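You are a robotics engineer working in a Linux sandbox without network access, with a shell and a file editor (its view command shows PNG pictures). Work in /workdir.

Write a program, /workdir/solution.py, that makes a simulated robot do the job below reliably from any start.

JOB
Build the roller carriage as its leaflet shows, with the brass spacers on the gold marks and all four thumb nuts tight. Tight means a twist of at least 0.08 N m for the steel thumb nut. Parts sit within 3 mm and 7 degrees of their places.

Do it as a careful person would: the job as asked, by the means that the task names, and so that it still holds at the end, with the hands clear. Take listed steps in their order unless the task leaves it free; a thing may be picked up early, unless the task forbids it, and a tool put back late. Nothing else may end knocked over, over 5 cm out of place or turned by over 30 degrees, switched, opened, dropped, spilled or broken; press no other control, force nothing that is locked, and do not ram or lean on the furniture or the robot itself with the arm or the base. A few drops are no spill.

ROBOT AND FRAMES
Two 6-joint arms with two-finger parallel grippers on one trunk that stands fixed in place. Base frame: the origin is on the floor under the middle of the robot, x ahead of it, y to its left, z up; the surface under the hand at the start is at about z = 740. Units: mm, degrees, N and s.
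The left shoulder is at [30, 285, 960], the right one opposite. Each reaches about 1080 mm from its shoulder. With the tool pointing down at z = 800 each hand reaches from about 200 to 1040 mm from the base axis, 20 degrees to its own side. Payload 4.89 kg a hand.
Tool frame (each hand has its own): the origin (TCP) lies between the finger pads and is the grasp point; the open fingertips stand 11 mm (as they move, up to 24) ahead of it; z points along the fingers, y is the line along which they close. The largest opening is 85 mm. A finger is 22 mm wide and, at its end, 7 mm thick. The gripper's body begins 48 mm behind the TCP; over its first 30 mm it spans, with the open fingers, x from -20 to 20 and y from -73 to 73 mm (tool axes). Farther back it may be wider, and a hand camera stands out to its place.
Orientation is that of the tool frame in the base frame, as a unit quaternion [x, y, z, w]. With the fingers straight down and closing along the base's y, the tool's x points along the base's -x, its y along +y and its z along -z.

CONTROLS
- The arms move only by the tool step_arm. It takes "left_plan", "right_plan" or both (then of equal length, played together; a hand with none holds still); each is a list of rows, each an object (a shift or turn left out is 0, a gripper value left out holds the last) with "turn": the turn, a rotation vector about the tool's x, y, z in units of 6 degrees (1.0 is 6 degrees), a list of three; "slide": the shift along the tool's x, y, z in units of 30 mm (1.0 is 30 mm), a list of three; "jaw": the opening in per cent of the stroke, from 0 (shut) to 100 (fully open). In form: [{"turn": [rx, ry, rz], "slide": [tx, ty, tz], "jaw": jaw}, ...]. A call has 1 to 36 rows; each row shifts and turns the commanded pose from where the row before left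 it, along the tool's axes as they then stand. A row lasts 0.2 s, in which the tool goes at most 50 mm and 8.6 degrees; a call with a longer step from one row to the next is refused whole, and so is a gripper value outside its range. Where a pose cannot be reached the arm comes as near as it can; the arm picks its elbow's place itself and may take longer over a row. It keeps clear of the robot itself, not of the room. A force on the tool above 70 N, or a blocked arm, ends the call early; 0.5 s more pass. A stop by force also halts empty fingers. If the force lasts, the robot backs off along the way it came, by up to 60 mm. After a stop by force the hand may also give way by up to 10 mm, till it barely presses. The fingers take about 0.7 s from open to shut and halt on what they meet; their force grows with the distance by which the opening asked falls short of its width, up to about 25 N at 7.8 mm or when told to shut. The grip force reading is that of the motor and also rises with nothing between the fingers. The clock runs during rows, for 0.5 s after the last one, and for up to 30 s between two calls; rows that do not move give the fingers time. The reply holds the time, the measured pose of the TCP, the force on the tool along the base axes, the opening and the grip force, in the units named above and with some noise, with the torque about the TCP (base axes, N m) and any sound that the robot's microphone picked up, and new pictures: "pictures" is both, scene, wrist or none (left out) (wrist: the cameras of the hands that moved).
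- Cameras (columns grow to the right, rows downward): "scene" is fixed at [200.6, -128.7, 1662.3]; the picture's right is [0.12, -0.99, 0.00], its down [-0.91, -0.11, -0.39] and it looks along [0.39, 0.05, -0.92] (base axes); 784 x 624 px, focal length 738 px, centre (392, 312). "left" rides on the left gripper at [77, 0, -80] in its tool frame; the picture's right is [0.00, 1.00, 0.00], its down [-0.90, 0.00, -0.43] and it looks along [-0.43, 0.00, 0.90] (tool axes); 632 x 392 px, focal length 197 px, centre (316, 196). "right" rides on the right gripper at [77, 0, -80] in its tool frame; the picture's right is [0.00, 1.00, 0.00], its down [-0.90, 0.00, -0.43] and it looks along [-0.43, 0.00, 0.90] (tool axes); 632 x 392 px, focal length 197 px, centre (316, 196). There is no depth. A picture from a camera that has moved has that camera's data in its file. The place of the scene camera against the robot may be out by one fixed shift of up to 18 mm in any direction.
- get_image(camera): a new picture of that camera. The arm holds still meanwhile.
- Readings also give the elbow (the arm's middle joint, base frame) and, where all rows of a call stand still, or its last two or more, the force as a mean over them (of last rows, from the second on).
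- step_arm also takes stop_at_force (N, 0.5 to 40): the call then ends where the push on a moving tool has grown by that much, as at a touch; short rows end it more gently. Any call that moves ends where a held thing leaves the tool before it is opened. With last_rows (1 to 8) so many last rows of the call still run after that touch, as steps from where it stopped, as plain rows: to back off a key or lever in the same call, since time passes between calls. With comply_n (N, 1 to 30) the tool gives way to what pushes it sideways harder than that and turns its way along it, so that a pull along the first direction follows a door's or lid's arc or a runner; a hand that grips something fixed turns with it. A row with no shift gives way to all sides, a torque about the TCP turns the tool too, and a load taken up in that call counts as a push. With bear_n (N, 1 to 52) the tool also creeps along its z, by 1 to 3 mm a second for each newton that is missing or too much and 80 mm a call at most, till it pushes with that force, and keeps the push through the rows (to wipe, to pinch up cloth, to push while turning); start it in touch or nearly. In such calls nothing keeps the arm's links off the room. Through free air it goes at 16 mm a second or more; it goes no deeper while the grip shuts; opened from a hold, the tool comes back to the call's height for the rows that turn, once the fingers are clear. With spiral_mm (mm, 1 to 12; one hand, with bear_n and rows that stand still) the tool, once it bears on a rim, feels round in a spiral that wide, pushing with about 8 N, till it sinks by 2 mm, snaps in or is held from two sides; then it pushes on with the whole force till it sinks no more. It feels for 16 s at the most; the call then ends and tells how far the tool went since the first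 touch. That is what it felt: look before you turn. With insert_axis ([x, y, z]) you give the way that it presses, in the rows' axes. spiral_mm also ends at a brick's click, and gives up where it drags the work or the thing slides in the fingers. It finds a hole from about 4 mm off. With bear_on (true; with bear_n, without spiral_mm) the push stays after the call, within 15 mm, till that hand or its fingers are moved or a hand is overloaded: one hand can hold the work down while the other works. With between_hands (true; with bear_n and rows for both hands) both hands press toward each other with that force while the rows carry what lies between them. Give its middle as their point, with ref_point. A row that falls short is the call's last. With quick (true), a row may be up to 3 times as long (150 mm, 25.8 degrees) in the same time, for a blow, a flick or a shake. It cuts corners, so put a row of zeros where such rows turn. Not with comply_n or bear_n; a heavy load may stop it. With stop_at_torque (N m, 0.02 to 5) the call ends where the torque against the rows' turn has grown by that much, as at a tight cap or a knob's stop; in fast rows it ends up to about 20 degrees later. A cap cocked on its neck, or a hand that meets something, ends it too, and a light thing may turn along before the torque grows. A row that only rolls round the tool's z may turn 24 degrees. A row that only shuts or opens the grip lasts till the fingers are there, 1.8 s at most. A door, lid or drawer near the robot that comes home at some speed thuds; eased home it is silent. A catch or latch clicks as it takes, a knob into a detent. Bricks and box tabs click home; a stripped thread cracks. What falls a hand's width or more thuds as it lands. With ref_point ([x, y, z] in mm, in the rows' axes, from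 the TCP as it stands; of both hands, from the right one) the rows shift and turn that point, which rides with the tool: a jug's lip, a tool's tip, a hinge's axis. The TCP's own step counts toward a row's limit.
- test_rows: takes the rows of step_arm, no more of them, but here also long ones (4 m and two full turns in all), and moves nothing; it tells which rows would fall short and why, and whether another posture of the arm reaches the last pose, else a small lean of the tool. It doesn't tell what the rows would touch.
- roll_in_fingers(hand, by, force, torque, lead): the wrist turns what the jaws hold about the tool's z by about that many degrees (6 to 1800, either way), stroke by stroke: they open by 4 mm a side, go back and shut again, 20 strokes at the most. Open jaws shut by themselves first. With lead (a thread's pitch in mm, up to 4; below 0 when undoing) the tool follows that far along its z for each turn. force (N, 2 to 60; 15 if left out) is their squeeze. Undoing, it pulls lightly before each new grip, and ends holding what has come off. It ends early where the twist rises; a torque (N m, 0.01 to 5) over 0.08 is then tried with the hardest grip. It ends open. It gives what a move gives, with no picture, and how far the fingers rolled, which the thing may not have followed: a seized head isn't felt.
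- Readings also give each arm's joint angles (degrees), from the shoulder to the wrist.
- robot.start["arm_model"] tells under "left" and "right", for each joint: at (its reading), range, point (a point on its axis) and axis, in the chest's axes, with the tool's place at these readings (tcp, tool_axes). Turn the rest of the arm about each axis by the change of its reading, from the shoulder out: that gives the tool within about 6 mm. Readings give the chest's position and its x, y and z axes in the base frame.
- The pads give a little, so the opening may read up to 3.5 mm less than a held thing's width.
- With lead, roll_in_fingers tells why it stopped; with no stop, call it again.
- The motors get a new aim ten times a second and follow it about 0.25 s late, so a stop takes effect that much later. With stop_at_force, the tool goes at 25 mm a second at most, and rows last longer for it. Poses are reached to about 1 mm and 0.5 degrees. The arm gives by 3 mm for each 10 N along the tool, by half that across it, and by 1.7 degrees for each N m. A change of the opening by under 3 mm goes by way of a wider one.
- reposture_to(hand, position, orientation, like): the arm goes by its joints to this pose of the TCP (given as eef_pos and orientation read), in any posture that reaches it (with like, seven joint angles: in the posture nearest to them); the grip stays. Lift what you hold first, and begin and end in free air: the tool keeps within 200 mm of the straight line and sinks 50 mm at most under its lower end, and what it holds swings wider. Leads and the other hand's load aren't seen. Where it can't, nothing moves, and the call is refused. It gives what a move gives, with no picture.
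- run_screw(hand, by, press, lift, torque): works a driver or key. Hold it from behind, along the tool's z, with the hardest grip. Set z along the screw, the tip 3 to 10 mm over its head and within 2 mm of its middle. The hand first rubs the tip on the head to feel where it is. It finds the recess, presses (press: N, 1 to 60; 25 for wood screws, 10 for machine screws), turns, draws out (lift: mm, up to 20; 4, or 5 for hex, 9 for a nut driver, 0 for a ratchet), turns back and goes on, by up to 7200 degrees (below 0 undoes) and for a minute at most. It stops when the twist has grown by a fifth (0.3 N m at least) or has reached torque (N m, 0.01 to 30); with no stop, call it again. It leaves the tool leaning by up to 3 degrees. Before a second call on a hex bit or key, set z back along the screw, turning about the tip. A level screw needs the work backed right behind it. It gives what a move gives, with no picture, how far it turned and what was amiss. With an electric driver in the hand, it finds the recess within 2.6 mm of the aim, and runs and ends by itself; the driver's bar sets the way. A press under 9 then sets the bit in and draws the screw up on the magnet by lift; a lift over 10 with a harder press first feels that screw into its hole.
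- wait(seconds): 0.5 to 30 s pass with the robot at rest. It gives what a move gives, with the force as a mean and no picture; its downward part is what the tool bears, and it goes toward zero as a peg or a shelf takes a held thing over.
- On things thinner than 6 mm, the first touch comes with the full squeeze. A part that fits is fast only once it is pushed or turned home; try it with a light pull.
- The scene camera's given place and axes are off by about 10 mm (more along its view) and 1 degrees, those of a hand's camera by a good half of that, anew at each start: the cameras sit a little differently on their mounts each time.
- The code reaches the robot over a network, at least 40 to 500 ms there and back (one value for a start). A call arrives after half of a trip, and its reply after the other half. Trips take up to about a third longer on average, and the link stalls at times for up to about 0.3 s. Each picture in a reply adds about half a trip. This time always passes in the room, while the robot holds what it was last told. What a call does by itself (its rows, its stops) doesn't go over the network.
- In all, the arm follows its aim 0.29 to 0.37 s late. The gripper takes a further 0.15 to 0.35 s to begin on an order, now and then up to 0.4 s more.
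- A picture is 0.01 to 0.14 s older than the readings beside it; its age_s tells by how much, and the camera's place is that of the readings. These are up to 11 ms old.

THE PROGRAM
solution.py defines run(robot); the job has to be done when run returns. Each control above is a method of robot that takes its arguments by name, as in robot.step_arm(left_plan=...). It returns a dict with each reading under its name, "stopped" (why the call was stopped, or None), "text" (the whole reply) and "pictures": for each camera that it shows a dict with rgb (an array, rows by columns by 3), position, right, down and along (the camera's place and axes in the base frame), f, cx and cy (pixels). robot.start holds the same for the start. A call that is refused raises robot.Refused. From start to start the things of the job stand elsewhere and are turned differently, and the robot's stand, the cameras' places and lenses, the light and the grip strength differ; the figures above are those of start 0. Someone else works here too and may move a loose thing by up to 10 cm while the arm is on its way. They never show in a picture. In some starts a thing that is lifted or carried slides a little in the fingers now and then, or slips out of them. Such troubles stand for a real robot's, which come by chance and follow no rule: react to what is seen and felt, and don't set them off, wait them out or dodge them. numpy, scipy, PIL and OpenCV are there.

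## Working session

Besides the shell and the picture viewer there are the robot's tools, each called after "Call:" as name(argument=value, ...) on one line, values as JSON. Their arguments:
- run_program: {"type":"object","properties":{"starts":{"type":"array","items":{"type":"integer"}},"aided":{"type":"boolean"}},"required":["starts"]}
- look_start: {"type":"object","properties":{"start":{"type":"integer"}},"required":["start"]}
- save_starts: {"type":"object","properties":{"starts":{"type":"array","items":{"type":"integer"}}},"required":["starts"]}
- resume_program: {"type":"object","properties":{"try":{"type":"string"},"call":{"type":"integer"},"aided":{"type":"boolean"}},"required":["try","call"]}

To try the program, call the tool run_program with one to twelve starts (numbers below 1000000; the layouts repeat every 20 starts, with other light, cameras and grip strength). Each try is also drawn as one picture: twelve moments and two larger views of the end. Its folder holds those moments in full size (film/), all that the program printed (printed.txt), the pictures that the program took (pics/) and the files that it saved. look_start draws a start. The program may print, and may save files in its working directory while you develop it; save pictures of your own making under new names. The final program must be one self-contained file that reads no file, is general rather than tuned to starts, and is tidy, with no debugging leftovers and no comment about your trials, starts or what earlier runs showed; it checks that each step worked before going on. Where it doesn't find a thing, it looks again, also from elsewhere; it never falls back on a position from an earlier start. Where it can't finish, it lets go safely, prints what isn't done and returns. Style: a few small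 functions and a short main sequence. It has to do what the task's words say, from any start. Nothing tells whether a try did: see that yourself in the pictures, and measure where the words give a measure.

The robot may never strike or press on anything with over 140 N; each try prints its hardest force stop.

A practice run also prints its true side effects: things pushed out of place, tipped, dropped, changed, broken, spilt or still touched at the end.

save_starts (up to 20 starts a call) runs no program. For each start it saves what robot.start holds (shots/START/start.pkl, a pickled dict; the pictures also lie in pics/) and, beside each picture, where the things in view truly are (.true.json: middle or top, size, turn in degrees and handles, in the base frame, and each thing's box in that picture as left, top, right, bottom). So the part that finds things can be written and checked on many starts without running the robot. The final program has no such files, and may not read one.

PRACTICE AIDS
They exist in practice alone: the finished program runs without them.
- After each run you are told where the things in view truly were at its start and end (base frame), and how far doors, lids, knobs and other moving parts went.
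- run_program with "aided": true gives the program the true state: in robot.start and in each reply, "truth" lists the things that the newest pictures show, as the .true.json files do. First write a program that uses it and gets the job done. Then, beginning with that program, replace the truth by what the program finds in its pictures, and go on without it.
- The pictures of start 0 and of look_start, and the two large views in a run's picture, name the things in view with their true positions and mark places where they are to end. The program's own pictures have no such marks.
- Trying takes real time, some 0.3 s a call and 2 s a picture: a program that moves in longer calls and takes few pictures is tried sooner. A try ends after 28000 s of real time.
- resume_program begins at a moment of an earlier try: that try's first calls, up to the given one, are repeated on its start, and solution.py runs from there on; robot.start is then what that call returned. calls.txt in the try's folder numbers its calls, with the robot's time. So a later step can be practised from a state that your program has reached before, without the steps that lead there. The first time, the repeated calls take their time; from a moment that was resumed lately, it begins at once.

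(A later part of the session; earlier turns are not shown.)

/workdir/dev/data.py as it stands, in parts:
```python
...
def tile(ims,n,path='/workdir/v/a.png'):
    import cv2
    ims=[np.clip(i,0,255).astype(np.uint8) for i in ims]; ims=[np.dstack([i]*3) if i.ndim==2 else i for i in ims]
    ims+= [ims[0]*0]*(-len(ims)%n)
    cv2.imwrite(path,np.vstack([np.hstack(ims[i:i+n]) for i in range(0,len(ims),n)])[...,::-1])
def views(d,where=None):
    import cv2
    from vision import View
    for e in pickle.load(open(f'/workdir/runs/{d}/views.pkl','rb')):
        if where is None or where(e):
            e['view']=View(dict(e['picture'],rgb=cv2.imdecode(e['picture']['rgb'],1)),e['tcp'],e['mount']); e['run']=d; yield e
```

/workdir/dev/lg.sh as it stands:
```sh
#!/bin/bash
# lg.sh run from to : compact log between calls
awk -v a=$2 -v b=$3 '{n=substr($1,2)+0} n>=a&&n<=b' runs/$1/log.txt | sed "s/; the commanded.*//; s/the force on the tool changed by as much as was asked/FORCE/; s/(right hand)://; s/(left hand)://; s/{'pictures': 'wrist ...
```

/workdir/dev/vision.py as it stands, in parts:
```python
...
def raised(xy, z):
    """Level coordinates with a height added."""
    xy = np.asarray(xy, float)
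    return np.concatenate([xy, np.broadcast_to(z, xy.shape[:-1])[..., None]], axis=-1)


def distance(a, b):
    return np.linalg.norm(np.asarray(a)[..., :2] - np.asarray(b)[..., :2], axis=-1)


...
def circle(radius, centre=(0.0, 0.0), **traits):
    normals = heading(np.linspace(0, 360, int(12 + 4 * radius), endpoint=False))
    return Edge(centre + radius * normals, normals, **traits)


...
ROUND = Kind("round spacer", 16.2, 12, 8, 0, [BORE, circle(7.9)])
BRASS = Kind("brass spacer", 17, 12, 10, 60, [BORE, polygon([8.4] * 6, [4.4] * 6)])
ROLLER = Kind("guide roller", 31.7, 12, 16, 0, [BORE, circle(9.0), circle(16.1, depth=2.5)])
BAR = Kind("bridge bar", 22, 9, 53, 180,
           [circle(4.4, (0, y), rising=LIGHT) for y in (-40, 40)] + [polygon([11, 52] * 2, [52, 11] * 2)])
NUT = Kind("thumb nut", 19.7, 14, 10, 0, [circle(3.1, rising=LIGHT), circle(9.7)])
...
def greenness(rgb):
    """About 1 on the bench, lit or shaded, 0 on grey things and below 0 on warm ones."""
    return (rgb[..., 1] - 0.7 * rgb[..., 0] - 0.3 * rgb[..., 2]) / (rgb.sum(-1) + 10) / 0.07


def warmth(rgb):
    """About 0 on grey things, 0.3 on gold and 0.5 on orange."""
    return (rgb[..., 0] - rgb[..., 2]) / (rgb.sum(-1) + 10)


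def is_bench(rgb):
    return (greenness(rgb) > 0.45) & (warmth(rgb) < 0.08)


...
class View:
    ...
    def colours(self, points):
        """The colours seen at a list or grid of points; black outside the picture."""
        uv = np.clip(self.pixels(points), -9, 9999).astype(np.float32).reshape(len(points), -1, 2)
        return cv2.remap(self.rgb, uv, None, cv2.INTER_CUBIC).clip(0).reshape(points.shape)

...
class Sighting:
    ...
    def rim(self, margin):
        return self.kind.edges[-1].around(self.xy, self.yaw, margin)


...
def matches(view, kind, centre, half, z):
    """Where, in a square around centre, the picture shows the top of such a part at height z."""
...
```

Call:
run_program(starts=[37,39,42,45,48,51,54,57], aided=true)

```text
start 37: the program ran to its end; ended at 687 s after 332 calls; force stops 0; side effects: none; picture: runs/024_start37/film.png
truly, at the start (base frame, mm): black carriage plate middle [688.0, 61.0, 770.0], turned -147.0 degrees; round spacer middle [602.0, 125.0, 746.0], turned -104.0 degrees; white guide roller middle [589.0, 367.0, 746.0], turned 64.0 degrees; round spacer middle [575.0, 171.0, 746.0], turned 150.0 degrees; white guide roller middle [469.0, 186.0, 746.0], turned 28.0 degrees; brass spacer middle [546.0, 215.0, 746.0], turned -94.0 degrees; white guide roller middle [708.0, -110.0, 746.0], turned -99.0 degrees; brass spacer middle [808.0, -50.0, 746.0], turned 137.0 degrees; white guide roller middle [754.0, -37.0, 746.0], turned -165.0 degrees; orange bridge bar middle [607.0, -46.0, 744.0], turned -91.0 degrees; orange bridge bar middle [596.0, -158.0, 744.0], turned 59.0 degrees; steel thumb nut middle [765.0, 126.0, 747.0], turned 127.0 degrees; steel thumb nut middle [602.0, 252.0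, 747.0], turned -75.0 degrees; steel thumb nut middle [461.0, 71.0, 747.0], turned -164.0 degrees; steel thumb nut middle [830.0, 40.0, 747.0], turned 68.0 degrees; roller carriage leaflet middle [864.0, 278.0, 873.0], turned -38.0 degrees
truly, at the end (base frame, mm): black carriage plate middle [687.0, 61.0, 770.0], turned -148.0 degrees; white guide roller middle [679.0, 10.0, 768.0], turned 7.0 degrees; white guide roller middle [637.0, 77.0, 768.0], turned 89.0 degrees; white guide roller middle [737.0, 46.0, 768.0], turned -97.0 degrees; white guide roller middle [694.0, 113.0, 768.0], turned -163.0 degrees; orange bridge bar middle [658.0, 43.0, 778.0], turned 32.0 degrees; orange bridge bar middle [716.0, 79.0, 778.0], turned -148.0 degrees; steel thumb nut middle [637.0, 77.0, 796.0], turned -11.0 degrees; steel thumb nut middle [737.0, 45.0, 796.0], turned -93.0 degrees; steel thumb nut middle [679.0, 9.0, 796.0], turned 88.0 degrees; steel thumb nut middle [694.0, 113.0, 796.0], turned 131.0 degrees
truly, parts that move: flat spares box right front ear turns from 90 (shut) to 0 (open) degrees: -0 at the start, -0 to -0 on the way, -0 at the end; flat spares box inner wall turns from 90 (shut) to 0 (open) degrees: 0 at the start, 0 to 0 on the way, 0 at the end; flat spares box left front ear turns from 90 (shut) to 0 (open) degrees: -0 at the start, -0 to -0 on the way, -0 at the end
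Trying again: the round spacer isn't as it was seen before.
calls 332 rt 940

start 39: the program ran to its end; ended at 650 s after 351 calls; force stops 0; side effects: none; picture: runs/024_start39/film.png
truly, at the start (base frame, mm): black carriage plate middle [579.0, 1.0, 770.0], turned 131.0 degrees; round spacer middle [509.0, -287.0, 746.0], turned 26.0 degrees; white guide roller middle [361.0, -108.0, 746.0], turned 155.0 degrees; round spacer middle [730.0, -83.0, 746.0], turned -132.0 degrees; white guide roller middle [316.0, 12.0, 746.0], turned -174.0 degrees; brass spacer middle [698.0, -134.0, 746.0], turned 161.0 degrees; white guide roller middle [666.0, -65.0, 746.0], turned 139.0 degrees; brass spacer middle [768.0, -113.0, 746.0], turned -66.0 degrees; white guide roller middle [472.0, -123.0, 746.0], turned 73.0 degrees; orange bridge bar middle [383.0, -54.0, 744.0], turned -133.0 degrees; orange bridge bar middle [579.0, -184.0, 744.0], turned 51.0 degrees; steel thumb nut middle [451.0, 57.0, 747.0], turned -84.0 degrees; steel thumb nut middle [629.0, -142.0, 747.0], turned 81.0 degrees; steel thumb nut middle [475.0, 101.0, 747.0], turned -123.0 degrees; steel thumb nut middle [565.0, -241.0, 747.0], turned -56.0 degrees; flat spares box right front ear middle [689.0, -399.0, 741.0], turned to -0.0 degrees (shut 90.0, open 0.0)
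truly, at the end (base frame, mm): black carriage plate middle [577.0, 2.0, 770.0], turned 131.0 degrees; round spacer middle [569.0, -50.0, 756.0], turned 18.0 degrees; white guide roller middle [630.0, 2.0, 768.0], turned 147.0 degrees; round spacer middle [630.0, 2.0, 756.0], turned -122.0 degrees; white guide roller middle [569.0, -50.0, 768.0], turned 78.0 degrees; brass spacer middle [585.0, 53.0, 756.0], turned -169.0 degrees; white guide roller middle [525.0, 1.0, 768.0], turned -122.0 degrees; brass spacer middle [524.0, 1.0, 756.0], turned 11.0 degrees; white guide roller middle [585.0, 54.0, 768.0], turned 74.0 degrees; orange bridge bar middle [555.0, 27.0, 778.0], turned 130.0 degrees; orange bridge bar middle [599.0, -24.0, 778.0], turned 131.0 degrees; steel thumb nut middle [569.0, -50.0, 796.0], turned 176.0 degrees; steel thumb nut middle [629.0, 2.0, 796.0], turned 90.0 degrees; steel thumb nut middle [585.0, 53.0, 796.0], turned -132.0 degrees; steel thumb nut middle [524.0, 1.0, 796.0], turned 56.0 degrees
truly, parts that move: flat spares box right front ear turns from 90 (shut) to 0 (open) degrees: -0 at the start, -0 to -0 on the way, -0 at the end; flat spares box inner wall turns from 90 (shut) to 0 (open) degrees: 0 at the start, 0 to 0 on the way, 0 at the end; flat spares box left front ear turns from 90 (shut) to 0 (open) degrees: -0 at the start, -0 to -0 on the way, -0 at the end
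Trying again: the brass spacer isn't as it was seen before.
Trying again: the part has slipped out of the fingers.
Trying again: the thumb nut has slipped.
calls 351 rt 999

start 42: the program ran to its end; ended at 583 s after 309 calls; force stops 0; side effects: none; picture: runs/024_start42/film.png
truly, at the start (base frame, mm): black carriage plate middle [630.0, 73.0, 770.0], turned -142.0 degrees; round spacer middle [517.0, -57.0, 746.0], turned 43.0 degrees; white guide roller middle [721.0, 129.0, 746.0], turned 125.0 degrees; round spacer middle [494.0, 89.0, 746.0], turned -109.0 degrees; white guide roller middle [659.0, -120.0, 746.0], turned -84.0 degrees; brass spacer middle [711.0, -35.0, 746.0], turned 125.0 degrees; white guide roller middle [537.0, -106.0, 746.0], turned 54.0 degrees; brass spacer middle [752.0, -156.0, 746.0], turned 46.0 degrees; white guide roller middle [823.0, -76.0, 746.0], turned -39.0 degrees; orange bridge bar middle [558.0, 145.0, 744.0], turned 132.0 degrees; orange bridge bar middle [774.0, 34.0, 744.0], turned -180.0 degrees; steel thumb nut middle [494.0, 169.0, 747.0], turned -114.0 degrees; steel thumb nut middle [740.0, 205.0, 747.0], turned -17.0 degrees; steel thumb nut middle [538.0, -25.0, 747.0], turned -5.0 degrees; steel thumb nut middle [685.0, 167.0, 747.0], turned 66.0 degrees; flat spares box inner wall middle [826.0, -190.0, 741.0], turned to 0.0 degrees (shut 90.0, open 0.0)
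truly, at the end (base frame, mm): black carriage plate middle [630.0, 73.0, 770.0], turned -143.0 degrees; white guide roller middle [627.0, 20.0, 768.0], turned 32.0 degrees; white guide roller middle [633.0, 125.0, 768.0], turned -76.0 degrees; white guide roller middle [681.0, 62.0, 768.0], turned 61.0 degrees; white guide roller middle [579.0, 84.0, 768.0], turned 98.0 degrees; orange bridge bar middle [603.0, 52.0, 778.0], turned -143.0 degrees; orange bridge bar middle [657.0, 93.0, 778.0], turned -143.0 degrees; steel thumb nut middle [681.0, 61.0, 796.0], turned -127.0 degrees; steel thumb nut middle [627.0, 20.0, 796.0], turned -49.0 degrees; steel thumb nut middle [633.0, 125.0, 796.0], turned -8.0 degrees; steel thumb nut middle [579.0, 84.0, 796.0], turned 124.0 degrees
truly, parts that move: flat spares box inner wall turns from 90 (shut) to 0 (open) degrees: 0 at the start, 0 to 0 on the way, 0 at the end
calls 309 rt 822

start 45: the program ran to its end; ended at 677 s after 328 calls; force stops 0; side effects: none; picture: runs/024_start45/film.png
truly, at the start (base frame, mm): black carriage plate middle [755.0, -6.0, 770.0], turned 80.0 degrees; round spacer middle [478.0, 10.0, 746.0], turned 33.0 degrees; white guide roller middle [584.0, 86.0, 746.0], turned 78.0 degrees; round spacer middle [389.0, -16.0, 746.0], turned 25.0 degrees; white guide roller middle [487.0, 108.0, 746.0], turned -130.0 degrees; brass spacer middle [622.0, -242.0, 746.0], turned 84.0 degrees; white guide roller middle [556.0, -54.0, 746.0], turned -142.0 degrees; brass spacer middle [541.0, 30.0, 746.0], turned 108.0 degrees; white guide roller middle [676.0, -107.0, 746.0], turned 162.0 degrees; orange bridge bar middle [555.0, -141.0, 744.0], turned 27.0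 degrees; orange bridge bar middle [723.0, -211.0, 744.0], turned -72.0 degrees; steel thumb nut middle [631.0, 207.0, 747.0], turned 93.0 degrees; steel thumb nut middle [615.0, 292.0, 747.0], turned 17.0 degrees; steel thumb nut middle [707.0, 122.0, 747.0], turned -74.0 degrees; steel thumb nut middle [911.0, -143.0, 747.0], turned -109.0 degrees; roller carriage leaflet middle [903.0, 189.0, 873.0], turned -50.0 degrees
truly, at the end (base frame, mm): black carriage plate middle [755.0, -5.0, 770.0], turned 79.0 degrees; white guide roller middle [801.0, 21.0, 768.0], turned 28.0 degrees; white guide roller middle [710.0, -31.0, 768.0], turned 80.0 degrees; white guide roller middle [788.0, -46.0, 768.0], turned 177.0 degrees; white guide roller middle [722.0, 35.0, 768.0], turned -148.0 degrees; orange bridge bar middle [762.0, 28.0, 778.0], turned -101.0 degrees; orange bridge bar middle [749.0, -39.0, 778.0], turned -101.0 degrees; steel thumb nut middle [710.0, -31.0, 796.0], turned -57.0 degrees; steel thumb nut middle [722.0, 35.0, 796.0], turned 126.0 degrees; steel thumb nut middle [788.0, -46.0, 796.0], turned -124.0 degrees; steel thumb nut middle [801.0, 21.0, 796.0], turned -141.0 degrees
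truly, parts that move: flat spares box inner wall turns from 90 (shut) to 0 (open) degrees: 0 at the start, 0 to 0 on the way, 0 at the end; flat spares box left front ear turns from 90 (shut) to 0 (open) degrees: -0 at the start, -0 to -0 on the way, -0 at the end
calls 328 rt 1000

start 48: the program ran to its end; ended at 704 s after 333 calls; force stops 0; side effects: none; picture: runs/024_start48/film.png
truly, at the start (base frame, mm): black carriage plate middle [565.0, 145.0, 770.0], turned 43.0 degrees; round spacer middle [712.0, 123.0, 746.0], turned -40.0 degrees; white guide roller middle [396.0, 222.0, 746.0], turned 167.0 degrees; round spacer middle [700.0, 168.0, 746.0], turned 163.0 degrees; white guide roller middle [617.0, 306.0, 746.0], turned -28.0 degrees; brass spacer middle [526.0, 369.0, 746.0], turned 85.0 degrees; white guide roller middle [827.0, 129.0, 746.0], turned 106.0 degrees; brass spacer middle [582.0, 393.0, 746.0], turned -164.0 degrees; white guide roller middle [651.0, 259.0, 746.0], turned -35.0 degrees; orange bridge bar middle [390.0, 92.0, 744.0], turned 11.0 degrees; orange bridge bar middle [572.0, -3.0, 744.0], turned -54.0 degrees; steel thumb nut middle [702.0, 31.0, 747.0], turned -153.0 degrees; steel thumb nut middle [547.0, 293.0, 747.0], turned -127.0 degrees; steel thumb nut middle [458.0, 248.0, 747.0], turned 63.0 degrees; steel thumb nut middle [611.0, -114.0, 747.0], turned -13.0 degrees; flat spares box inner wall middle [756.0, -119.0, 741.0], turned to 0.0 degrees (shut 90.0, open 0.0)
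truly, at the end (base frame, mm): black carriage plate middle [564.0, 145.0, 770.0], turned 43.0 degrees; white guide roller middle [567.0, 92.0, 768.0], turned 60.0 degrees; white guide roller middle [617.0, 139.0, 768.0], turned -64.0 degrees; white guide roller middle [562.0, 197.0, 768.0], turned 170.0 degrees; brass spacer middle [562.0, 197.0, 756.0], turned -77.0 degrees; white guide roller middle [513.0, 150.0, 768.0], turned -152.0 degrees; orange bridge bar middle [540.0, 122.0, 778.0], turned 43.0 degrees; orange bridge bar middle [590.0, 168.0, 778.0], turned 43.0 degrees; steel thumb nut middle [567.0, 92.0, 796.0], turned 119.0 degrees; steel thumb nut middle [617.0, 139.0, 796.0], turned -144.0 degrees; steel thumb nut middle [512.0, 150.0, 796.0], turned 136.0 degrees; steel thumb nut middle [562.0, 197.0, 796.0], turned 0.0 degrees
truly, parts that move: flat spares box inner wall turns from 90 (shut) to 0 (open) degrees: 0 at the start, 0 to 0 on the way, 0 at the end; flat spares box wall top turns from 90 (shut) to 0 (open) degrees: -0 at the start, -0 to -0 on the way, -0 at the end; flat spares box left front ear turns from 90 (shut) to 0 (open) degrees: -0 at the start, -0 to -0 on the way, -0 at the end
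Trying again: the round spacer isn't as it was seen before.
calls 333 rt 1018

start 51: the program ran to its end; ended at 694 s after 225 calls; force stops 0; side effects: none; picture: runs/024_start51/film.png
truly, at the start (base frame, mm): black carriage plate middle [662.0, 15.0, 770.0], turned -46.0 degrees; round spacer middle [619.0, 184.0, 746.0], turned 23.0 degrees; white guide roller middle [472.0, -87.0, 746.0], turned -109.0 degrees; round spacer middle [530.0, 62.0, 746.0], turned 24.0 degrees; white guide roller middle [538.0, -57.0, 746.0], turned 21.0 degrees; brass spacer middle [936.0, -58.0, 746.0], turned 12.0 degrees; white guide roller middle [782.0, 83.0, 746.0], turned 75.0 degrees; brass spacer middle [628.0, -98.0, 746.0], turned 31.0 degrees; white guide roller middle [730.0, -111.0, 746.0], turned -82.0 degrees; orange bridge bar middle [455.0, 10.0, 744.0], turned 93.0 degrees; orange bridge bar middle [813.0, -176.0, 744.0], turned -53.0 degrees; steel thumb nut middle [736.0, -46.0, 747.0], turned -130.0 degrees; steel thumb nut middle [631.0, 129.0, 747.0], turned 85.0 degrees; steel thumb nut middle [746.0, 115.0, 747.0], turned 124.0 degrees; steel thumb nut middle [589.0, -143.0, 747.0], turned -101.0 degrees; flat spares box inner wall middle [826.0, -261.0, 741.0], turned to 0.0 degrees (shut 90.0, open 0.0)
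truly, at the end (base frame, mm): black carriage plate middle [662.0, 15.0, 770.0], turned -46.0 degrees; round spacer middle [667.0, 67.0, 756.0], turned 17.0 degrees; white guide roller middle [472.0, -87.0, 746.0], turned -109.0 degrees; round spacer middle [610.0, 11.0, 756.0], turned 109.0 degrees; white guide roller middle [538.0, -57.0, 746.0], turned 21.0 degrees; brass spacer middle [936.0, -58.0, 746.0], turned 12.0 degrees; white guide roller middle [782.0, 83.0, 746.0], turned 75.0 degrees; brass spacer middle [657.0, -37.0, 756.0], turned 13.0 degrees; white guide roller middle [730.0, -111.0, 746.0], turned -82.0 degrees; orange bridge bar middle [455.0, 10.0, 744.0], turned 93.0 degrees; orange bridge bar middle [813.0, -176.0, 744.0], turned -53.0 degrees; steel thumb nut middle [736.0, -46.0, 747.0], turned -130.0 degrees; steel thumb nut middle [631.0, 129.0, 747.0], turned 85.0 degrees; steel thumb nut middle [746.0, 115.0, 747.0], turned 124.0 degrees; steel thumb nut middle [589.0, -143.0, 747.0], turned -101.0 degrees
truly, parts that move: flat spares box inner wall turns from 90 (shut) to 0 (open) degrees: 0 at the start, 0 to 0 on the way, 0 at the end; flat spares box right front ear turns from 90 (shut) to 0 (open) degrees: -0 at the start, -0 to -0 on the way, -0 at the end; flat spares box right side turns from 90 (shut) to 0 (open) degrees: -0 at the start, -0 to -0 on the way, -0 at the end; door lever turns from 0 (shut) to 40 (open) degrees: -0 at the start, -0 to -0 on the way, -0 at the end
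Trying again: the brass spacer isn't as it was seen before.
Trying again: the brass spacer isn't as it was seen before.
Stopped: no brass spacer is to be seen. Not done: brass spacer, guide roller, guide roller, guide roller, guide roller, bridge bar, bridge bar, thumb nut, thumb nut, thumb nut, thumb nut.
calls 225 rt 964

start 54: the program ran to its end; ended at 615 s after 294 calls; force stops 0; side effects: none; picture: runs/024_start54/film.png
truly, at the start (base frame, mm): black carriage plate middle [567.0, -50.0, 770.0], turned 127.0 degrees; round spacer middle [661.0, 93.0, 746.0], turned -49.0 degrees; white guide roller middle [444.0, 5.0, 746.0], turned 129.0 degrees; round spacer middle [425.0, -138.0, 746.0], turned 153.0 degrees; white guide roller middle [382.0, -114.0, 746.0], turned -132.0 degrees; brass spacer middle [688.0, -145.0, 746.0], turned 134.0 degrees; white guide roller middle [731.0, -251.0, 746.0], turned 143.0 degrees; brass spacer middle [736.0, -31.0, 746.0], turned 0.0 degrees; white guide roller middle [601.0, -174.0, 746.0], turned 96.0 degrees; orange bridge bar middle [580.0, 110.0, 744.0], turned 55.0 degrees; orange bridge bar middle [498.0, -235.0, 744.0], turned -125.0 degrees; steel thumb nut middle [514.0, -181.0, 747.0], turned 130.0 degrees; steel thumb nut middle [484.0, -146.0, 747.0], turned -90.0 degrees; steel thumb nut middle [678.0, 11.0, 747.0], turned 109.0 degrees; steel thumb nut middle [766.0, -178.0, 747.0], turned 3.0 degrees; roller carriage leaflet middle [800.0, 150.0, 873.0], turned -48.0 degrees
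truly, at the end (base frame, mm): black carriage plate middle [565.0, -49.0, 770.0], turned 125.0 degrees; round spacer middle [617.0, -53.0, 756.0], turned -54.0 degrees; white guide roller middle [552.0, -99.0, 768.0], turned 24.0 degrees; round spacer middle [552.0, -99.0, 756.0], turned 54.0 degrees; white guide roller middle [512.0, -44.0, 768.0], turned -47.0 degrees; brass spacer middle [577.0, 2.0, 756.0], turned 125.0 degrees; white guide roller middle [617.0, -53.0, 768.0], turned -152.0 degrees; brass spacer middle [512.0, -44.0, 756.0], turned 67.0 degrees; white guide roller middle [577.0, 2.0, 768.0], turned 111.0 degrees; orange bridge bar middle [584.0, -76.0, 778.0], turned 125.0 degrees; orange bridge bar middle [545.0, -21.0, 778.0], turned -55.0 degrees; steel thumb nut middle [512.0, -44.0, 796.0], turned -134.0 degrees; steel thumb nut middle [617.0, -53.0, 796.0], turned -85.0 degrees; steel thumb nut middle [552.0, -100.0, 796.0], turned 25.0 degrees; steel thumb nut middle [578.0, 2.0, 796.0], turned 19.0 degrees
truly, parts that move: flat spares box right front ear turns from 90 (shut) to 0 (open) degrees: -0 at the start, -0 to -0 on the way, -0 at the end; flat spares box inner wall turns from 90 (shut) to 0 (open) degrees: 0 at the start, 0 to 0 on the way, 0 at the end; flat spares box left front ear turns from 90 (shut) to 0 (open) degrees: -0 at the start, -0 to -0 on the way, -0 at the end
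calls 294 rt 998

start 57: the program ran to its end; ended at 731 s after 336 calls; force stops 0; side effects: none; picture: runs/024_start57/film.png
truly, at the start (base frame, mm): black carriage plate middle [688.0, 61.0, 770.0], turned -147.0 degrees; round spacer middle [602.0, 125.0, 746.0], turned -104.0 degrees; white guide roller middle [589.0, 367.0, 746.0], turned 64.0 degrees; round spacer middle [575.0, 171.0, 746.0], turned 150.0 degrees; white guide roller middle [469.0, 186.0, 746.0], turned 28.0 degrees; brass spacer middle [546.0, 215.0, 746.0], turned -94.0 degrees; white guide roller middle [708.0, -110.0, 746.0], turned -99.0 degrees; brass spacer middle [808.0, -50.0, 746.0], turned 137.0 degrees; white guide roller middle [754.0, -37.0, 746.0], turned -165.0 degrees; orange bridge bar middle [607.0, -46.0, 744.0], turned -91.0 degrees; orange bridge bar middle [596.0, -158.0, 744.0], turned 59.0 degrees; steel thumb nut middle [765.0, 126.0, 747.0], turned 127.0 degrees; steel thumb nut middle [602.0, 252.0, 747.0], turned -75.0 degrees; steel thumb nut middle [461.0, 71.0, 747.0], turned -164.0 degrees; steel thumb nut middle [830.0, 40.0, 747.0], turned 68.0 degrees; roller carriage leaflet middle [864.0, 278.0, 873.0], turned -38.0 degrees
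truly, at the end (base frame, mm): black carriage plate middle [687.0, 62.0, 770.0], turned -148.0 degrees; white guide roller middle [680.0, 10.0, 768.0], turned 7.0 degrees; white guide roller middle [636.0, 77.0, 768.0], turned 90.0 degrees; white guide roller middle [737.0, 46.0, 768.0], turned -97.0 degrees; white guide roller middle [694.0, 114.0, 768.0], turned -163.0 degrees; orange bridge bar middle [716.0, 79.0, 778.0], turned 32.0 degrees; orange bridge bar middle [658.0, 43.0, 778.0], turned -147.0 degrees; steel thumb nut middle [694.0, 113.0, 796.0], turned 168.0 degrees; steel thumb nut middle [679.0, 10.0, 796.0], turned 166.0 degrees; steel thumb nut middle [737.0, 46.0, 796.0], turned 178.0 degrees; steel thumb nut middle [637.0, 77.0, 796.0], turned -48.0 degrees
truly, parts that move: flat spares box inner wall turns from 90 (shut) to 0 (open) degrees: 0 at the start, 0 to 0 on the way, 0 at the end; flat spares box right front ear turns from 90 (shut) to 0 (open) degrees: -0 at the start, -0 to -0 on the way, -0 at the end; flat spares box left front ear turns from 90 (shut) to 0 (open) degrees: -0 at the start, -0 to -0 on the way, -0 at the end
Trying again: the fingers missed the bridge bar.
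calls 336 rt 1001
```

```bash
cd /workdir; dev/lg.sh 024_start51 76 140 190 | grep -v " T \[" | grep -v "strays \[\]" | head -70; cat dev/data.py; ls dev
```

```text
[76 158s rt214] . r 1r PIC at [657.1 -37.9 814.2 -45.54 -0. -0. ] F [-0.4, 0.6, -0.3] Mz 0.0 w 17.1 g 30.4 j7 67.3 
[76 158s rt214] < check_plate < [662.08 14.45] yaw 314.3 sup 0.94 gr [-0.]>
[76 158s rt214] < held_part < [657.63 -39.25] yaw 46.4 sup 0.68 gr [ 0.36 -0.27]> 
[77 162s rt220] . r 15r at [656.5 -36.4 810.3 -17.72 -0. -0. ] F [0, -0.9, -0.4] Mz 0.01 w 17.1 g 30.6 j7 39.5 
[77 162s rt220] > slide_on [right brass spacer@[ 34. -40.]]
[78 168s rt229] . r 27r {force': 5.0} at [656.5 -37.2 752.4 -17.72 -0. -0. ] F [-0.1, 0.1, 1.5] Mz 0.02 w 17.1 g 30.7 j7 39.5 row 27 FORCE
[78 168s rt229] < slide_on True 
[79 170s rt232] . r jaw27 at [656.5 -37.1 752.4 -17.72 -0. -0. ] F [-0.5, 0.2, 0.8] Mz -0.02 w 27.4 g 0.0 j7 39.5 
[80 172s rt234] . r 5r at [656.8 -37. 811.1 -17.72 -0. -0. ] F [-0.7, -0.2, 1.4] Mz -0.03 w 27.4 g 0.1 j7 39.5 
[80 172s rt234] > mount [ brass spacer@[34. 40.]]
[80 172s rt234] > locate [ brass spacer]
[81 173s rt235] . r 2r at [657. -38.3 875.6 -17.72 -0. -0. ] F [0.4, -0.6, 0.6] Mz -0.02 w 27.4 g 0.1 j7 39.4 
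[82 176s rt237] . r 8r at [601.32 -39.73 875.13 35.24 7.91 0.11] F [-0.9, -0.2, 1] Mz -0.01 w 27.4 g 0.1 j7 -12.4 
[83 177s rt239] . r 1r PIC at [601.17 -39.52 875.13 35.25 8.02 0.14] F [-0.6, -1.1, 0.3] Mz 0.02 w 27.4 g 0.0 j7 -12.4 
[84 184s rt248] . r 4r at [720.49 80.44 875.03 37.41 7.91 -0.11] F [0.1, -0.6, -0.2] Mz 0.0 w 27.4 g 0.0 j7 -9.9 
[85 185s rt250] . r 1r PIC at [720.54 80.25 875.13 37.3 8.02 -0.08] F [0.4, -0.4, 0] Mz 0.0 w 27.4 g 0.1 j7 -9.9 
[86 191s rt258] . r 2r at [800.07 121.17 876.24 36.41 14.24 0.09] F [-0.1, 0.6, -0.6] Mz 0.0 w 27.4 g 0.0 j7 -9.0 
[87 192s rt259] . r 1r PIC at [800.22 121.09 875.95 36.45 14.36 0.13] F [-0.6, 0.2, 0.8] Mz -0.01 w 27.4 g 0.0 j7 -9.0 
[88 200s rt269] . r 7r at [ 760.78 -159.34 876.94 20.56 8.19 -0.15] F [0, 0.8, -1] Mz 0.02 w 27.4 g 0.2 j7 -11.0 
[89 201s rt272] . r 1r PIC at [ 760.84 -159. 876.84 20.56 8.06 -0.05] F [0.4, 0.2, -0.8] Mz -0.01 w 27.4 g 0.0 j7 -11.0 
[89 201s rt279] < locate <brass spacer [935.33 -58.45] yaw 11.0 sup 0.64 gr [-0.71 -0.1 ]> 
[90 210s rt285] . r jaw33 at [ 760.94 -159. 876.84 20.56 8.06 -0.05] F [-0.4, -0.6, -1.6] Mz -0.03 w 33.4 g 0.0 j7 -11.0 
[90 210s rt285] > pick [ right <brass spacer [935.33 -58.45] yaw 11.0 sup 0.64 gr [-0.71 -0.1 ]>]
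[91 212s rt287] . r 5r at [933.95 -58.7 872.92 40.97 13.05 -0.15] F [0.5, 0.4, -1.1] Mz 0.0 w 33.4 g 0.0 j7 -27.8 
[92 213s rt290] . r 2r at [935.19 -59.75 810.65 40.88 13.37 -0.04] F [-0.1, 0.1, 0.4] Mz -0.04 w 33.4 g 0.2 j7 -27.8 
[93 215s rt292] . r 1r PIC at [935.19 -59.75 810.65 40.88 13.37 -0.04] F [0.3, 0, 0] Mz 0.03 w 33.4 g 0.0 j7 -27.8 
[93 215s rt294] < look_at [ <brass spacer [935.46 -58.35] yaw 10.4 sup 0.91 gr [-0.01 -0.06]>] 
[93 215s rt295] < grip_pose [-19.62 -4. ] 
[94 219s rt298] . r 9r at [931.92 -56.56 811.18 -19.45 16.4 -0.25] F [-0.1, -0.1, -0.6] Mz 0.01 w 33.4 g 0.2 j7 35.4 
[95 221s rt299] . r 4r at [931.52 -55.36 768.38 -19.45 16.4 -0.25] F [-0.1, -0.4, 0.8] Mz -0.02 w 33.4 g 0.0 j7 35.5 
[96 222s rt301] . r 1r PIC at [931.43 -55.35 768.48 -19.34 16.4 -0.23] F [0.3, -0.3, 0.9] Mz 0.01 w 33.4 g 0.1 j7 35.5 
[96 222s rt303] ! look_at Trouble("the brass spacer isn't as it was seen before")
[96 222s rt303] ! pick Trouble("the brass spacer isn't as it was seen before")
[96 222s rt303] ! mount Trouble("the brass spacer isn't as it was seen before")
[97 225s rt305] . r 4r at [932.52 -57.56 812.28 -19.45 16.4 -0.25] F [-0.5, 0.4, 0.4] Mz 0.01 w 33.4 g 0.0 j7 35.3 
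[97 225s rt305] > mount [ brass spacer@[34. 40.]]
[97 225s rt305] > locate [ brass spacer]
[98 227s rt307] . r 2r at [931.63 -56.95 874.98 -19.34 16.4 -0.23] F [-0.1, 0.8, 0.1] Mz -0.02 w 33.4 g 0.1 j7 35.3 
[99 229s rt309] . r 8r at [600.27 -39.52 875.53 35.25 8.02 0.14] F [0.2, -0.9, 0] Mz 0.01 w 33.4 g 0.1 j7 -12.4 
[100 230s rt310] . r 1r PIC at [600.26 -39.5 875.42 35.23 7.83 -0.04] F [0.8, 0.1, 0.1] Mz 0.01 w 33.4 g 0.0 j7 -12.4 
[101 237s rt319] . r 4r at [721.16 81.91 874.93 37.2 7.98 0.02] F [-0.2, 0.2, 0.9] Mz -0.01 w 33.4 g 0.2 j7 -9.6 
[102 238s rt320] . r 1r PIC at [721.06 81.91 874.73 37.2 7.98 0.02] F [0, 0, 0.1] Mz 0.01 w 33.4 g 0.1 j7 -9.6 
[103 243s rt326] . r 2r at [800.99 119.43 874.71 36.14 14.02 -0.02] F [0.2, 0.4, -0.5] Mz 0.01 w 33.4 g 0.0 j7 -8.9 
[104 244s rt328] . r 1r PIC at [801.31 119.53 874.65 36.17 14.39 -0.01] F [-0.5, -0.1, 0.2] Mz 0.02 w 33.4 g 0.1 j7 -8.9 
[105 251s rt338] . r 7r at [ 760.34 -159.59 875.34 20.68 8.06 -0.05] F [0.6, -0.6, -0.4] Mz 0.01 w 33.4 g 0.0 j7 -11.1 
[106 253s rt341] . r 1r PIC at [ 760.4 -159.65 875.13 20.68 7.92 0.05] F [-0.6, 0.1, 0.8] Mz -0.01 w 33.4 g 0.0 j7 -11.1 
[106 253s rt345] < locate <brass spacer [935.5 -58.5] yaw 18.0 sup 0.71 gr [-0.45 -0. ]> 
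[107 258s rt348] . r jaw33 at [ 760.4 -159.65 875.13 20.68 7.92 0.05] F [-0.5, -0.5, -0.2] Mz 0.0 w 33.4 g 0.1 j7 -11.1 
[107 258s rt348] > pick [ right <brass spacer [935.5 -58.5] yaw 18.0 sup 0.71 gr [-0.45 -0. ]>]
[108 260s rt350] . r 5r at [935.84 -56.64 876.2 48.02 13.83 -0. ] F [0.6, -0.1, -0.1] Mz -0.01 w 33.4 g 0.1 j7 -35.1 
[109 261s rt351] . r 2r at [937.8 -57.26 813.02 48.02 14.08 -0.01] F [-0.1, 0.2, 0.8] Mz 0.03 w 33.4 g 0.1 j7 -35.1 
[110 262s rt352] . r 1r PIC at [937.6 -57.06 813.02 48.02 14.08 -0.01] F [-1, 0.9, 0] Mz 0.01 w 33.4 g 0.0 j7 -35.1 
[110 262s rt354] ! look_at Trouble("the brass spacer isn't as it was seen before")
[110 262s rt354] ! pick Trouble("the brass spacer isn't as it was seen before")
[110 262s rt354] ! mount Trouble("the brass spacer isn't as it was seen before")
[110 262s rt354] > mount [ brass spacer@[34. 40.]]
[110 262s rt354] > locate [ brass spacer]
[111 265s rt356] . r 2r at [937. -56.56 875.62 48.02 14.08 -0.01] F [0.6, 0, -0.4] Mz -0.02 w 33.4 g 0.0 j7 -35.0 
[112 268s rt359] . r 8r at [599.3 -40.76 878.54 35.02 8.16 0.05] F [0, 0.6, 0.9] Mz -0.02 w 33.4 g 0.1 j7 -12.2 
[113 269s rt360] . r 1r PIC at [599.3 -40.76 878.64 35.13 8.16 0.06] F [-0.2, -0.2, 0.8] Mz -0.02 w 33.4 g 0.0 j7 -12.3 
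[114 277s rt371] . r 4r at [719.16 80.12 876.52 37.04 7.8 -0.17] F [-0.3, 0.5, 0.4] Mz 0.03 w 33.4 g 0.1 j7 -9.6 
[115 278s rt373] . r 1r PIC at [719.13 79.39 876.54 37.04 8.05 -0.21] F [-0.8, 0, 0.2] Mz 0.0 w 33.4 g 0.1 j7 -9.6 
[116 284s rt384] . r 2r at [801.52 119.26 875.53 36.51 14.12 0.07] F [1, 0.7, -0.2] Mz 0.01 w 33.4 g 0.0 j7 -9.2 
[117 286s rt386] . r 1r PIC at [801.67 119.28 875.44 36.55 14.25 0.11] F [0.6, 0.4, -0.5] Mz 0.02 w 33.4 g 0.0 j7 -9.2 
[118 293s rt400] . r 7r at [ 763.58 -161.64 875.14 20.67 8.19 -0.14] F [0, -0.5, -0.4] Mz 0.0 w 33.4 g 0.0 j7 -11.3 
[119 294s rt401] . r 1r PIC at [ 763.84 -161.7 874.84 20.54 8.05 -0.06] F [0.1, -0.3, 0.3] Mz 0.01 w 33.4 g 0.1 j7 -11.3 
[120 300s rt411] . r 2r at [ 840.54 -119.9 877.42 21.13 7.82 -0.06] F [0.4, 0.8, 0.4] Mz 0.0 w 33.4 g 0.1 j7 -9.7 
[121 301s rt415] . r 1r PIC at [ 840.53 -120.08 877.34 21.13 8.05 -0.01] F [0.1, 0.1, 0.3] Mz 0.01 w 33.4 g 0.0 j7 -9.7 
[122 309s rt426] . r 8r at [ 521.13 -159.63 876.84 29.63 8.07 -0. ] F [-1, -0.3, -0.2] Mz 0.01 w 33.4 g 0.1 j7 -15.8 
[123 310s rt429] . r 1r PIC at [ 521.48 -159.45 876.73 29.6 7.95 -0.03] F [-0.2, -0.3, 0.7] Mz -0.03 w 33.4 g 0.0 j7 -15.8 
import pickle,glob,numpy as np,re
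RUNS=sorted(glob.glob('/workdir/runs/00[89]_start*'),key=lambda s:int(s.split('start')[1]))
def load(d):
    L=pickle.load(open(d+'/log.pkl','rb')); return L[:-1],L[-1][1]
def tile(ims,n,path='/workdir/v/a.png'):
    import cv2
    ims=[np.clip(i,0,255).astype(np.uint8) for i in ims]; ims=[np.dstack([i]*3) if i.ndim==2 else i for i in ims]
    ims+= [ims[0]*0]*(-len(ims)%n)
    cv2.imwrite(path,np.vstack([np.hstack(ims[i:i+n]) for i in range(0,len(ims),n)])[...,::-1])
def views(d,where=None):
    import cv2
    from vision import View
    for e in pickle.load(open(f'/workdir/runs/{d}/views.pkl','rb')):
        if where is None or where(e):
            e['view']=View(dict(e['picture'],rgb=cv2.imdecode(e['picture']['rgb'],1)),e['tcp'],e['mount']); e['run']=d; yield e
base.py
build.py
cal0.py
cal1.py
cal2.py
data.py
ev.sh
hooks.py
job.py
job_v1.py
lf.sh
lg.sh
look.py
motion.py
motion_v1.py
sup.py
t1.py
t10.py
t11.py
t12.py
t13.py
t14.py
t15.py
t16.py
t17.py
t18.py
t19.py
t2.py
t20.py
t3.py
t4.py
t5.py
t6.py
t7.py
t8.py
t9.py
vis0.py
vision.py
vision_old.py
x_motion.py
x_notight.py
x_short.py
x_stage.py
x_stats.py
x_tip.py
```

```bash
cd /workdir && cat > dev/t21.py <<'E'
from data import *; from vision import *
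ims=[]
for e in views('024_start51',lambda e:e['call'] in (89,93,96,110)):
    v=e['view']; top=e['bench_z']+12
    print(e['call'],e['bench_z'])
    for s in matches(v,BRASS,np.array([935.,-58]),20,top):
        beside = v.colours(raised(s.rim(3), top)); face = np.median(v.colours(raised(s.xy + circle(6).points, top)), axis=0)
        print('  ',s.xy.round(1),round(s.yaw,1),round(s.support,2),s.growth.round(2),face.round(),warmth(face).round(3),greenness(face).round(2),is_bench(beside).mean(),np.median(warmth(beside)),np.median(greenness(beside)))
    ims.append(v.rgb)
tile(ims,2)
E
python3 dev/t21.py
```

```text
89 739.8549790052517
   [924.6 -63.9] -1.7 0.43 [0.05 0.24] [58. 55. 17.] 0.295 1.01 0.5476190476190477 0.0017632227 0.5310295
   [935.4 -58.5] 11.4 0.62 [-0.69 -0.12] [119. 108.  53.] 0.227 0.42 0.4523809523809524 0.06975004 0.69424725
93 739.8549790052517
   [935.5 -58.3] 10.7 0.89 [-0.   -0.06] [139. 117.  45.] 0.301 0.31 0.7380952380952381 -0.03101832 1.0166605
96 739.8549790052517
   [935.7 -58.8] 11.9 0.79 [-0.04 -0.06] [162. 138.  52.] 0.303 0.35 0.23809523809523808 0.2876231 0.8685072
110 739.8549790052517
   [935.8 -58.5] 11.8 0.9 [-0.03  0.01] [136. 115.  42.] 0.308 0.34 0.7380952380952381 -0.034345932 0.9942577
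```

View /workdir/v/a.png

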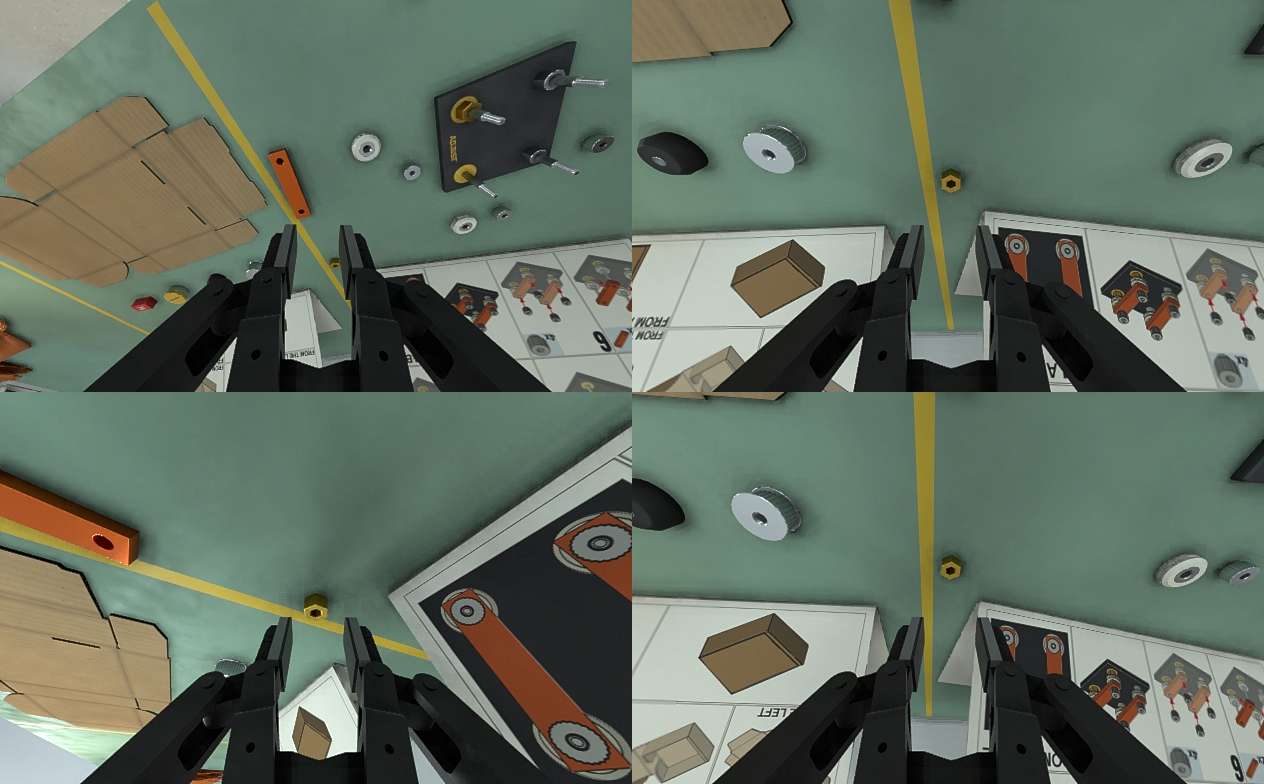

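```bash
cd /workdir && cat > dev/t22.py <<'E'
import sys,os,pickle
from data import *; from vision import *
K={'round spacer':ROUND,'brass spacer':BRASS,'white guide roller':ROLLER,'orange bridge bar':BAR,'steel thumb nut':NUT}
out=[]
for d in sorted(os.listdir('/workdir/runs')):
    if d[:3] not in ('020','021','022','023','024') or not os.path.exists(f'/workdir/runs/{d}/views.pkl'): continue
    for e in views(d,lambda e:'look_at' in e['stack']):
        v=e['view']
        for t in e['truth'] or []:
            if t['name'] in K and distance(t['centre'],e['at'])<14 and t['centre'][2]<748 and t.get('tilt',0)%180<3:
                k=K[t['name']]; top=e['bench_z']+k.height
                m=[s for s in matches(v,k,np.array(t['centre'][:2]),6,top)]
                if not m: print('none',d,e['call'],t['name']); continue
                s=max(m,key=lambda s:s.support)
                beside = v.colours(raised(s.rim(3), top)); face = np.median(v.colours(raised(s.xy + circle(6).points, top)), axis=0)
                out.append((k.name,d,e['call'],s.support,is_bench(beside).mean(),(greenness(beside)>.45).mean(),warmth(face),greenness(face)))
pickle.dump(out,open('/tmp/m.pkl','wb'))
for k in K.values():
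    o=[x for x in out if x[0]==k.name]; print(k.name,len(o))
    for j,n in ((3,'sup'),(4,'bench'),(5,'green'),(6,'warm'),(7,'gface')):
        a=np.sort([x[j] for x in o]); print('  ',n,a[:4].round(2),a[-3:].round(2),min(o,key=lambda x:x[j])[1:3])
E
time python3 dev/t22.py
```

```text
round spacer 142
   sup [0.69 0.71 0.76 0.77] [0.95 0.96 0.96] ('021_start32', 36)
   bench [0.65 0.67 0.72 1.  ] [1. 1. 1.] ('022_start35', 83)
   green [0.65 0.67 0.72 1.  ] [1. 1. 1.] ('022_start35', 83)
   warm [-0.08 -0.08 -0.07 -0.07] [-0.01 -0.01 -0.01] ('021_start21', 35)
   gface [0.12 0.13 0.14 0.15] [0.3  0.31 0.32] ('021_start26', 52)
brass spacer 112
   sup [0.73 0.74 0.74 0.75] [0.93 0.93 0.94] ('024_start57', 69)
   bench [0.24 0.26 0.29 0.31] [0.88 1.   1.  ] ('024_start51', 96)
   green [0.71 0.83 0.93 0.95] [1. 1. 1.] ('022_start27', 98)
   warm [0.24 0.28 0.28 0.28] [0.35 0.35 0.36] ('021_start24', 69)
   gface [0.24 0.27 0.28 0.28] [0.6  0.61 0.66] ('021_start23', 100)
guide roller 225
   sup [0.63 0.63 0.63 0.63] [0.86 0.87 0.88] ('022_start35', 210)
   bench [0.59 0.61 0.64 0.75] [1. 1. 1.] ('024_start54', 120)
   green [0.76 0.76 0.78 0.78] [1. 1. 1.] ('021_start24', 111)
   warm [-0.08 -0.08 -0.08 -0.07] [-0.02 -0.02 -0.01] ('021_start21', 144)
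   gface [0.14 0.14 0.14 0.14] [0.31 0.34 0.37] ('020_start5', 291)
bridge bar 118
   sup [0.61 0.68 0.69 0.7 ] [0.97 0.98 0.98] ('022_start28', 238)
   bench [0.85 0.85 0.87 0.87] [1. 1. 1.] ('021_start29', 193)
   green [0.88 0.94 0.96 0.98] [1. 1. 1.] ('020_start8', 407)
   warm [0.45 0.45 0.45 0.45] [0.53 0.53 0.55] ('022_start38', 189)
   gface [-2.64 -2.54 -2.52 -2.52] [-2.05 -2.   -1.99] ('021_start24', 198)
thumb nut 228
   sup [0.66 0.68 0.71 0.71] [0.97 0.98 0.98] ('022_start20', 388)
   bench [0.54 0.54 0.68 0.68] [1. 1. 1.] ('022_start38', 224)
   green [0.94 1.   1.   1.  ] [1. 1. 1.] ('022_start38', 224)
   warm [-0.09 -0.08 -0.08 -0.08] [-0.01 -0.01 -0.01] ('021_start32', 276)
   gface [0.12 0.12 0.14 0.14] [0.32 0.33 0.33] ('021_start29', 215)
real	0m56.180s
user	0m54.263s
sys	0m1.584s
```

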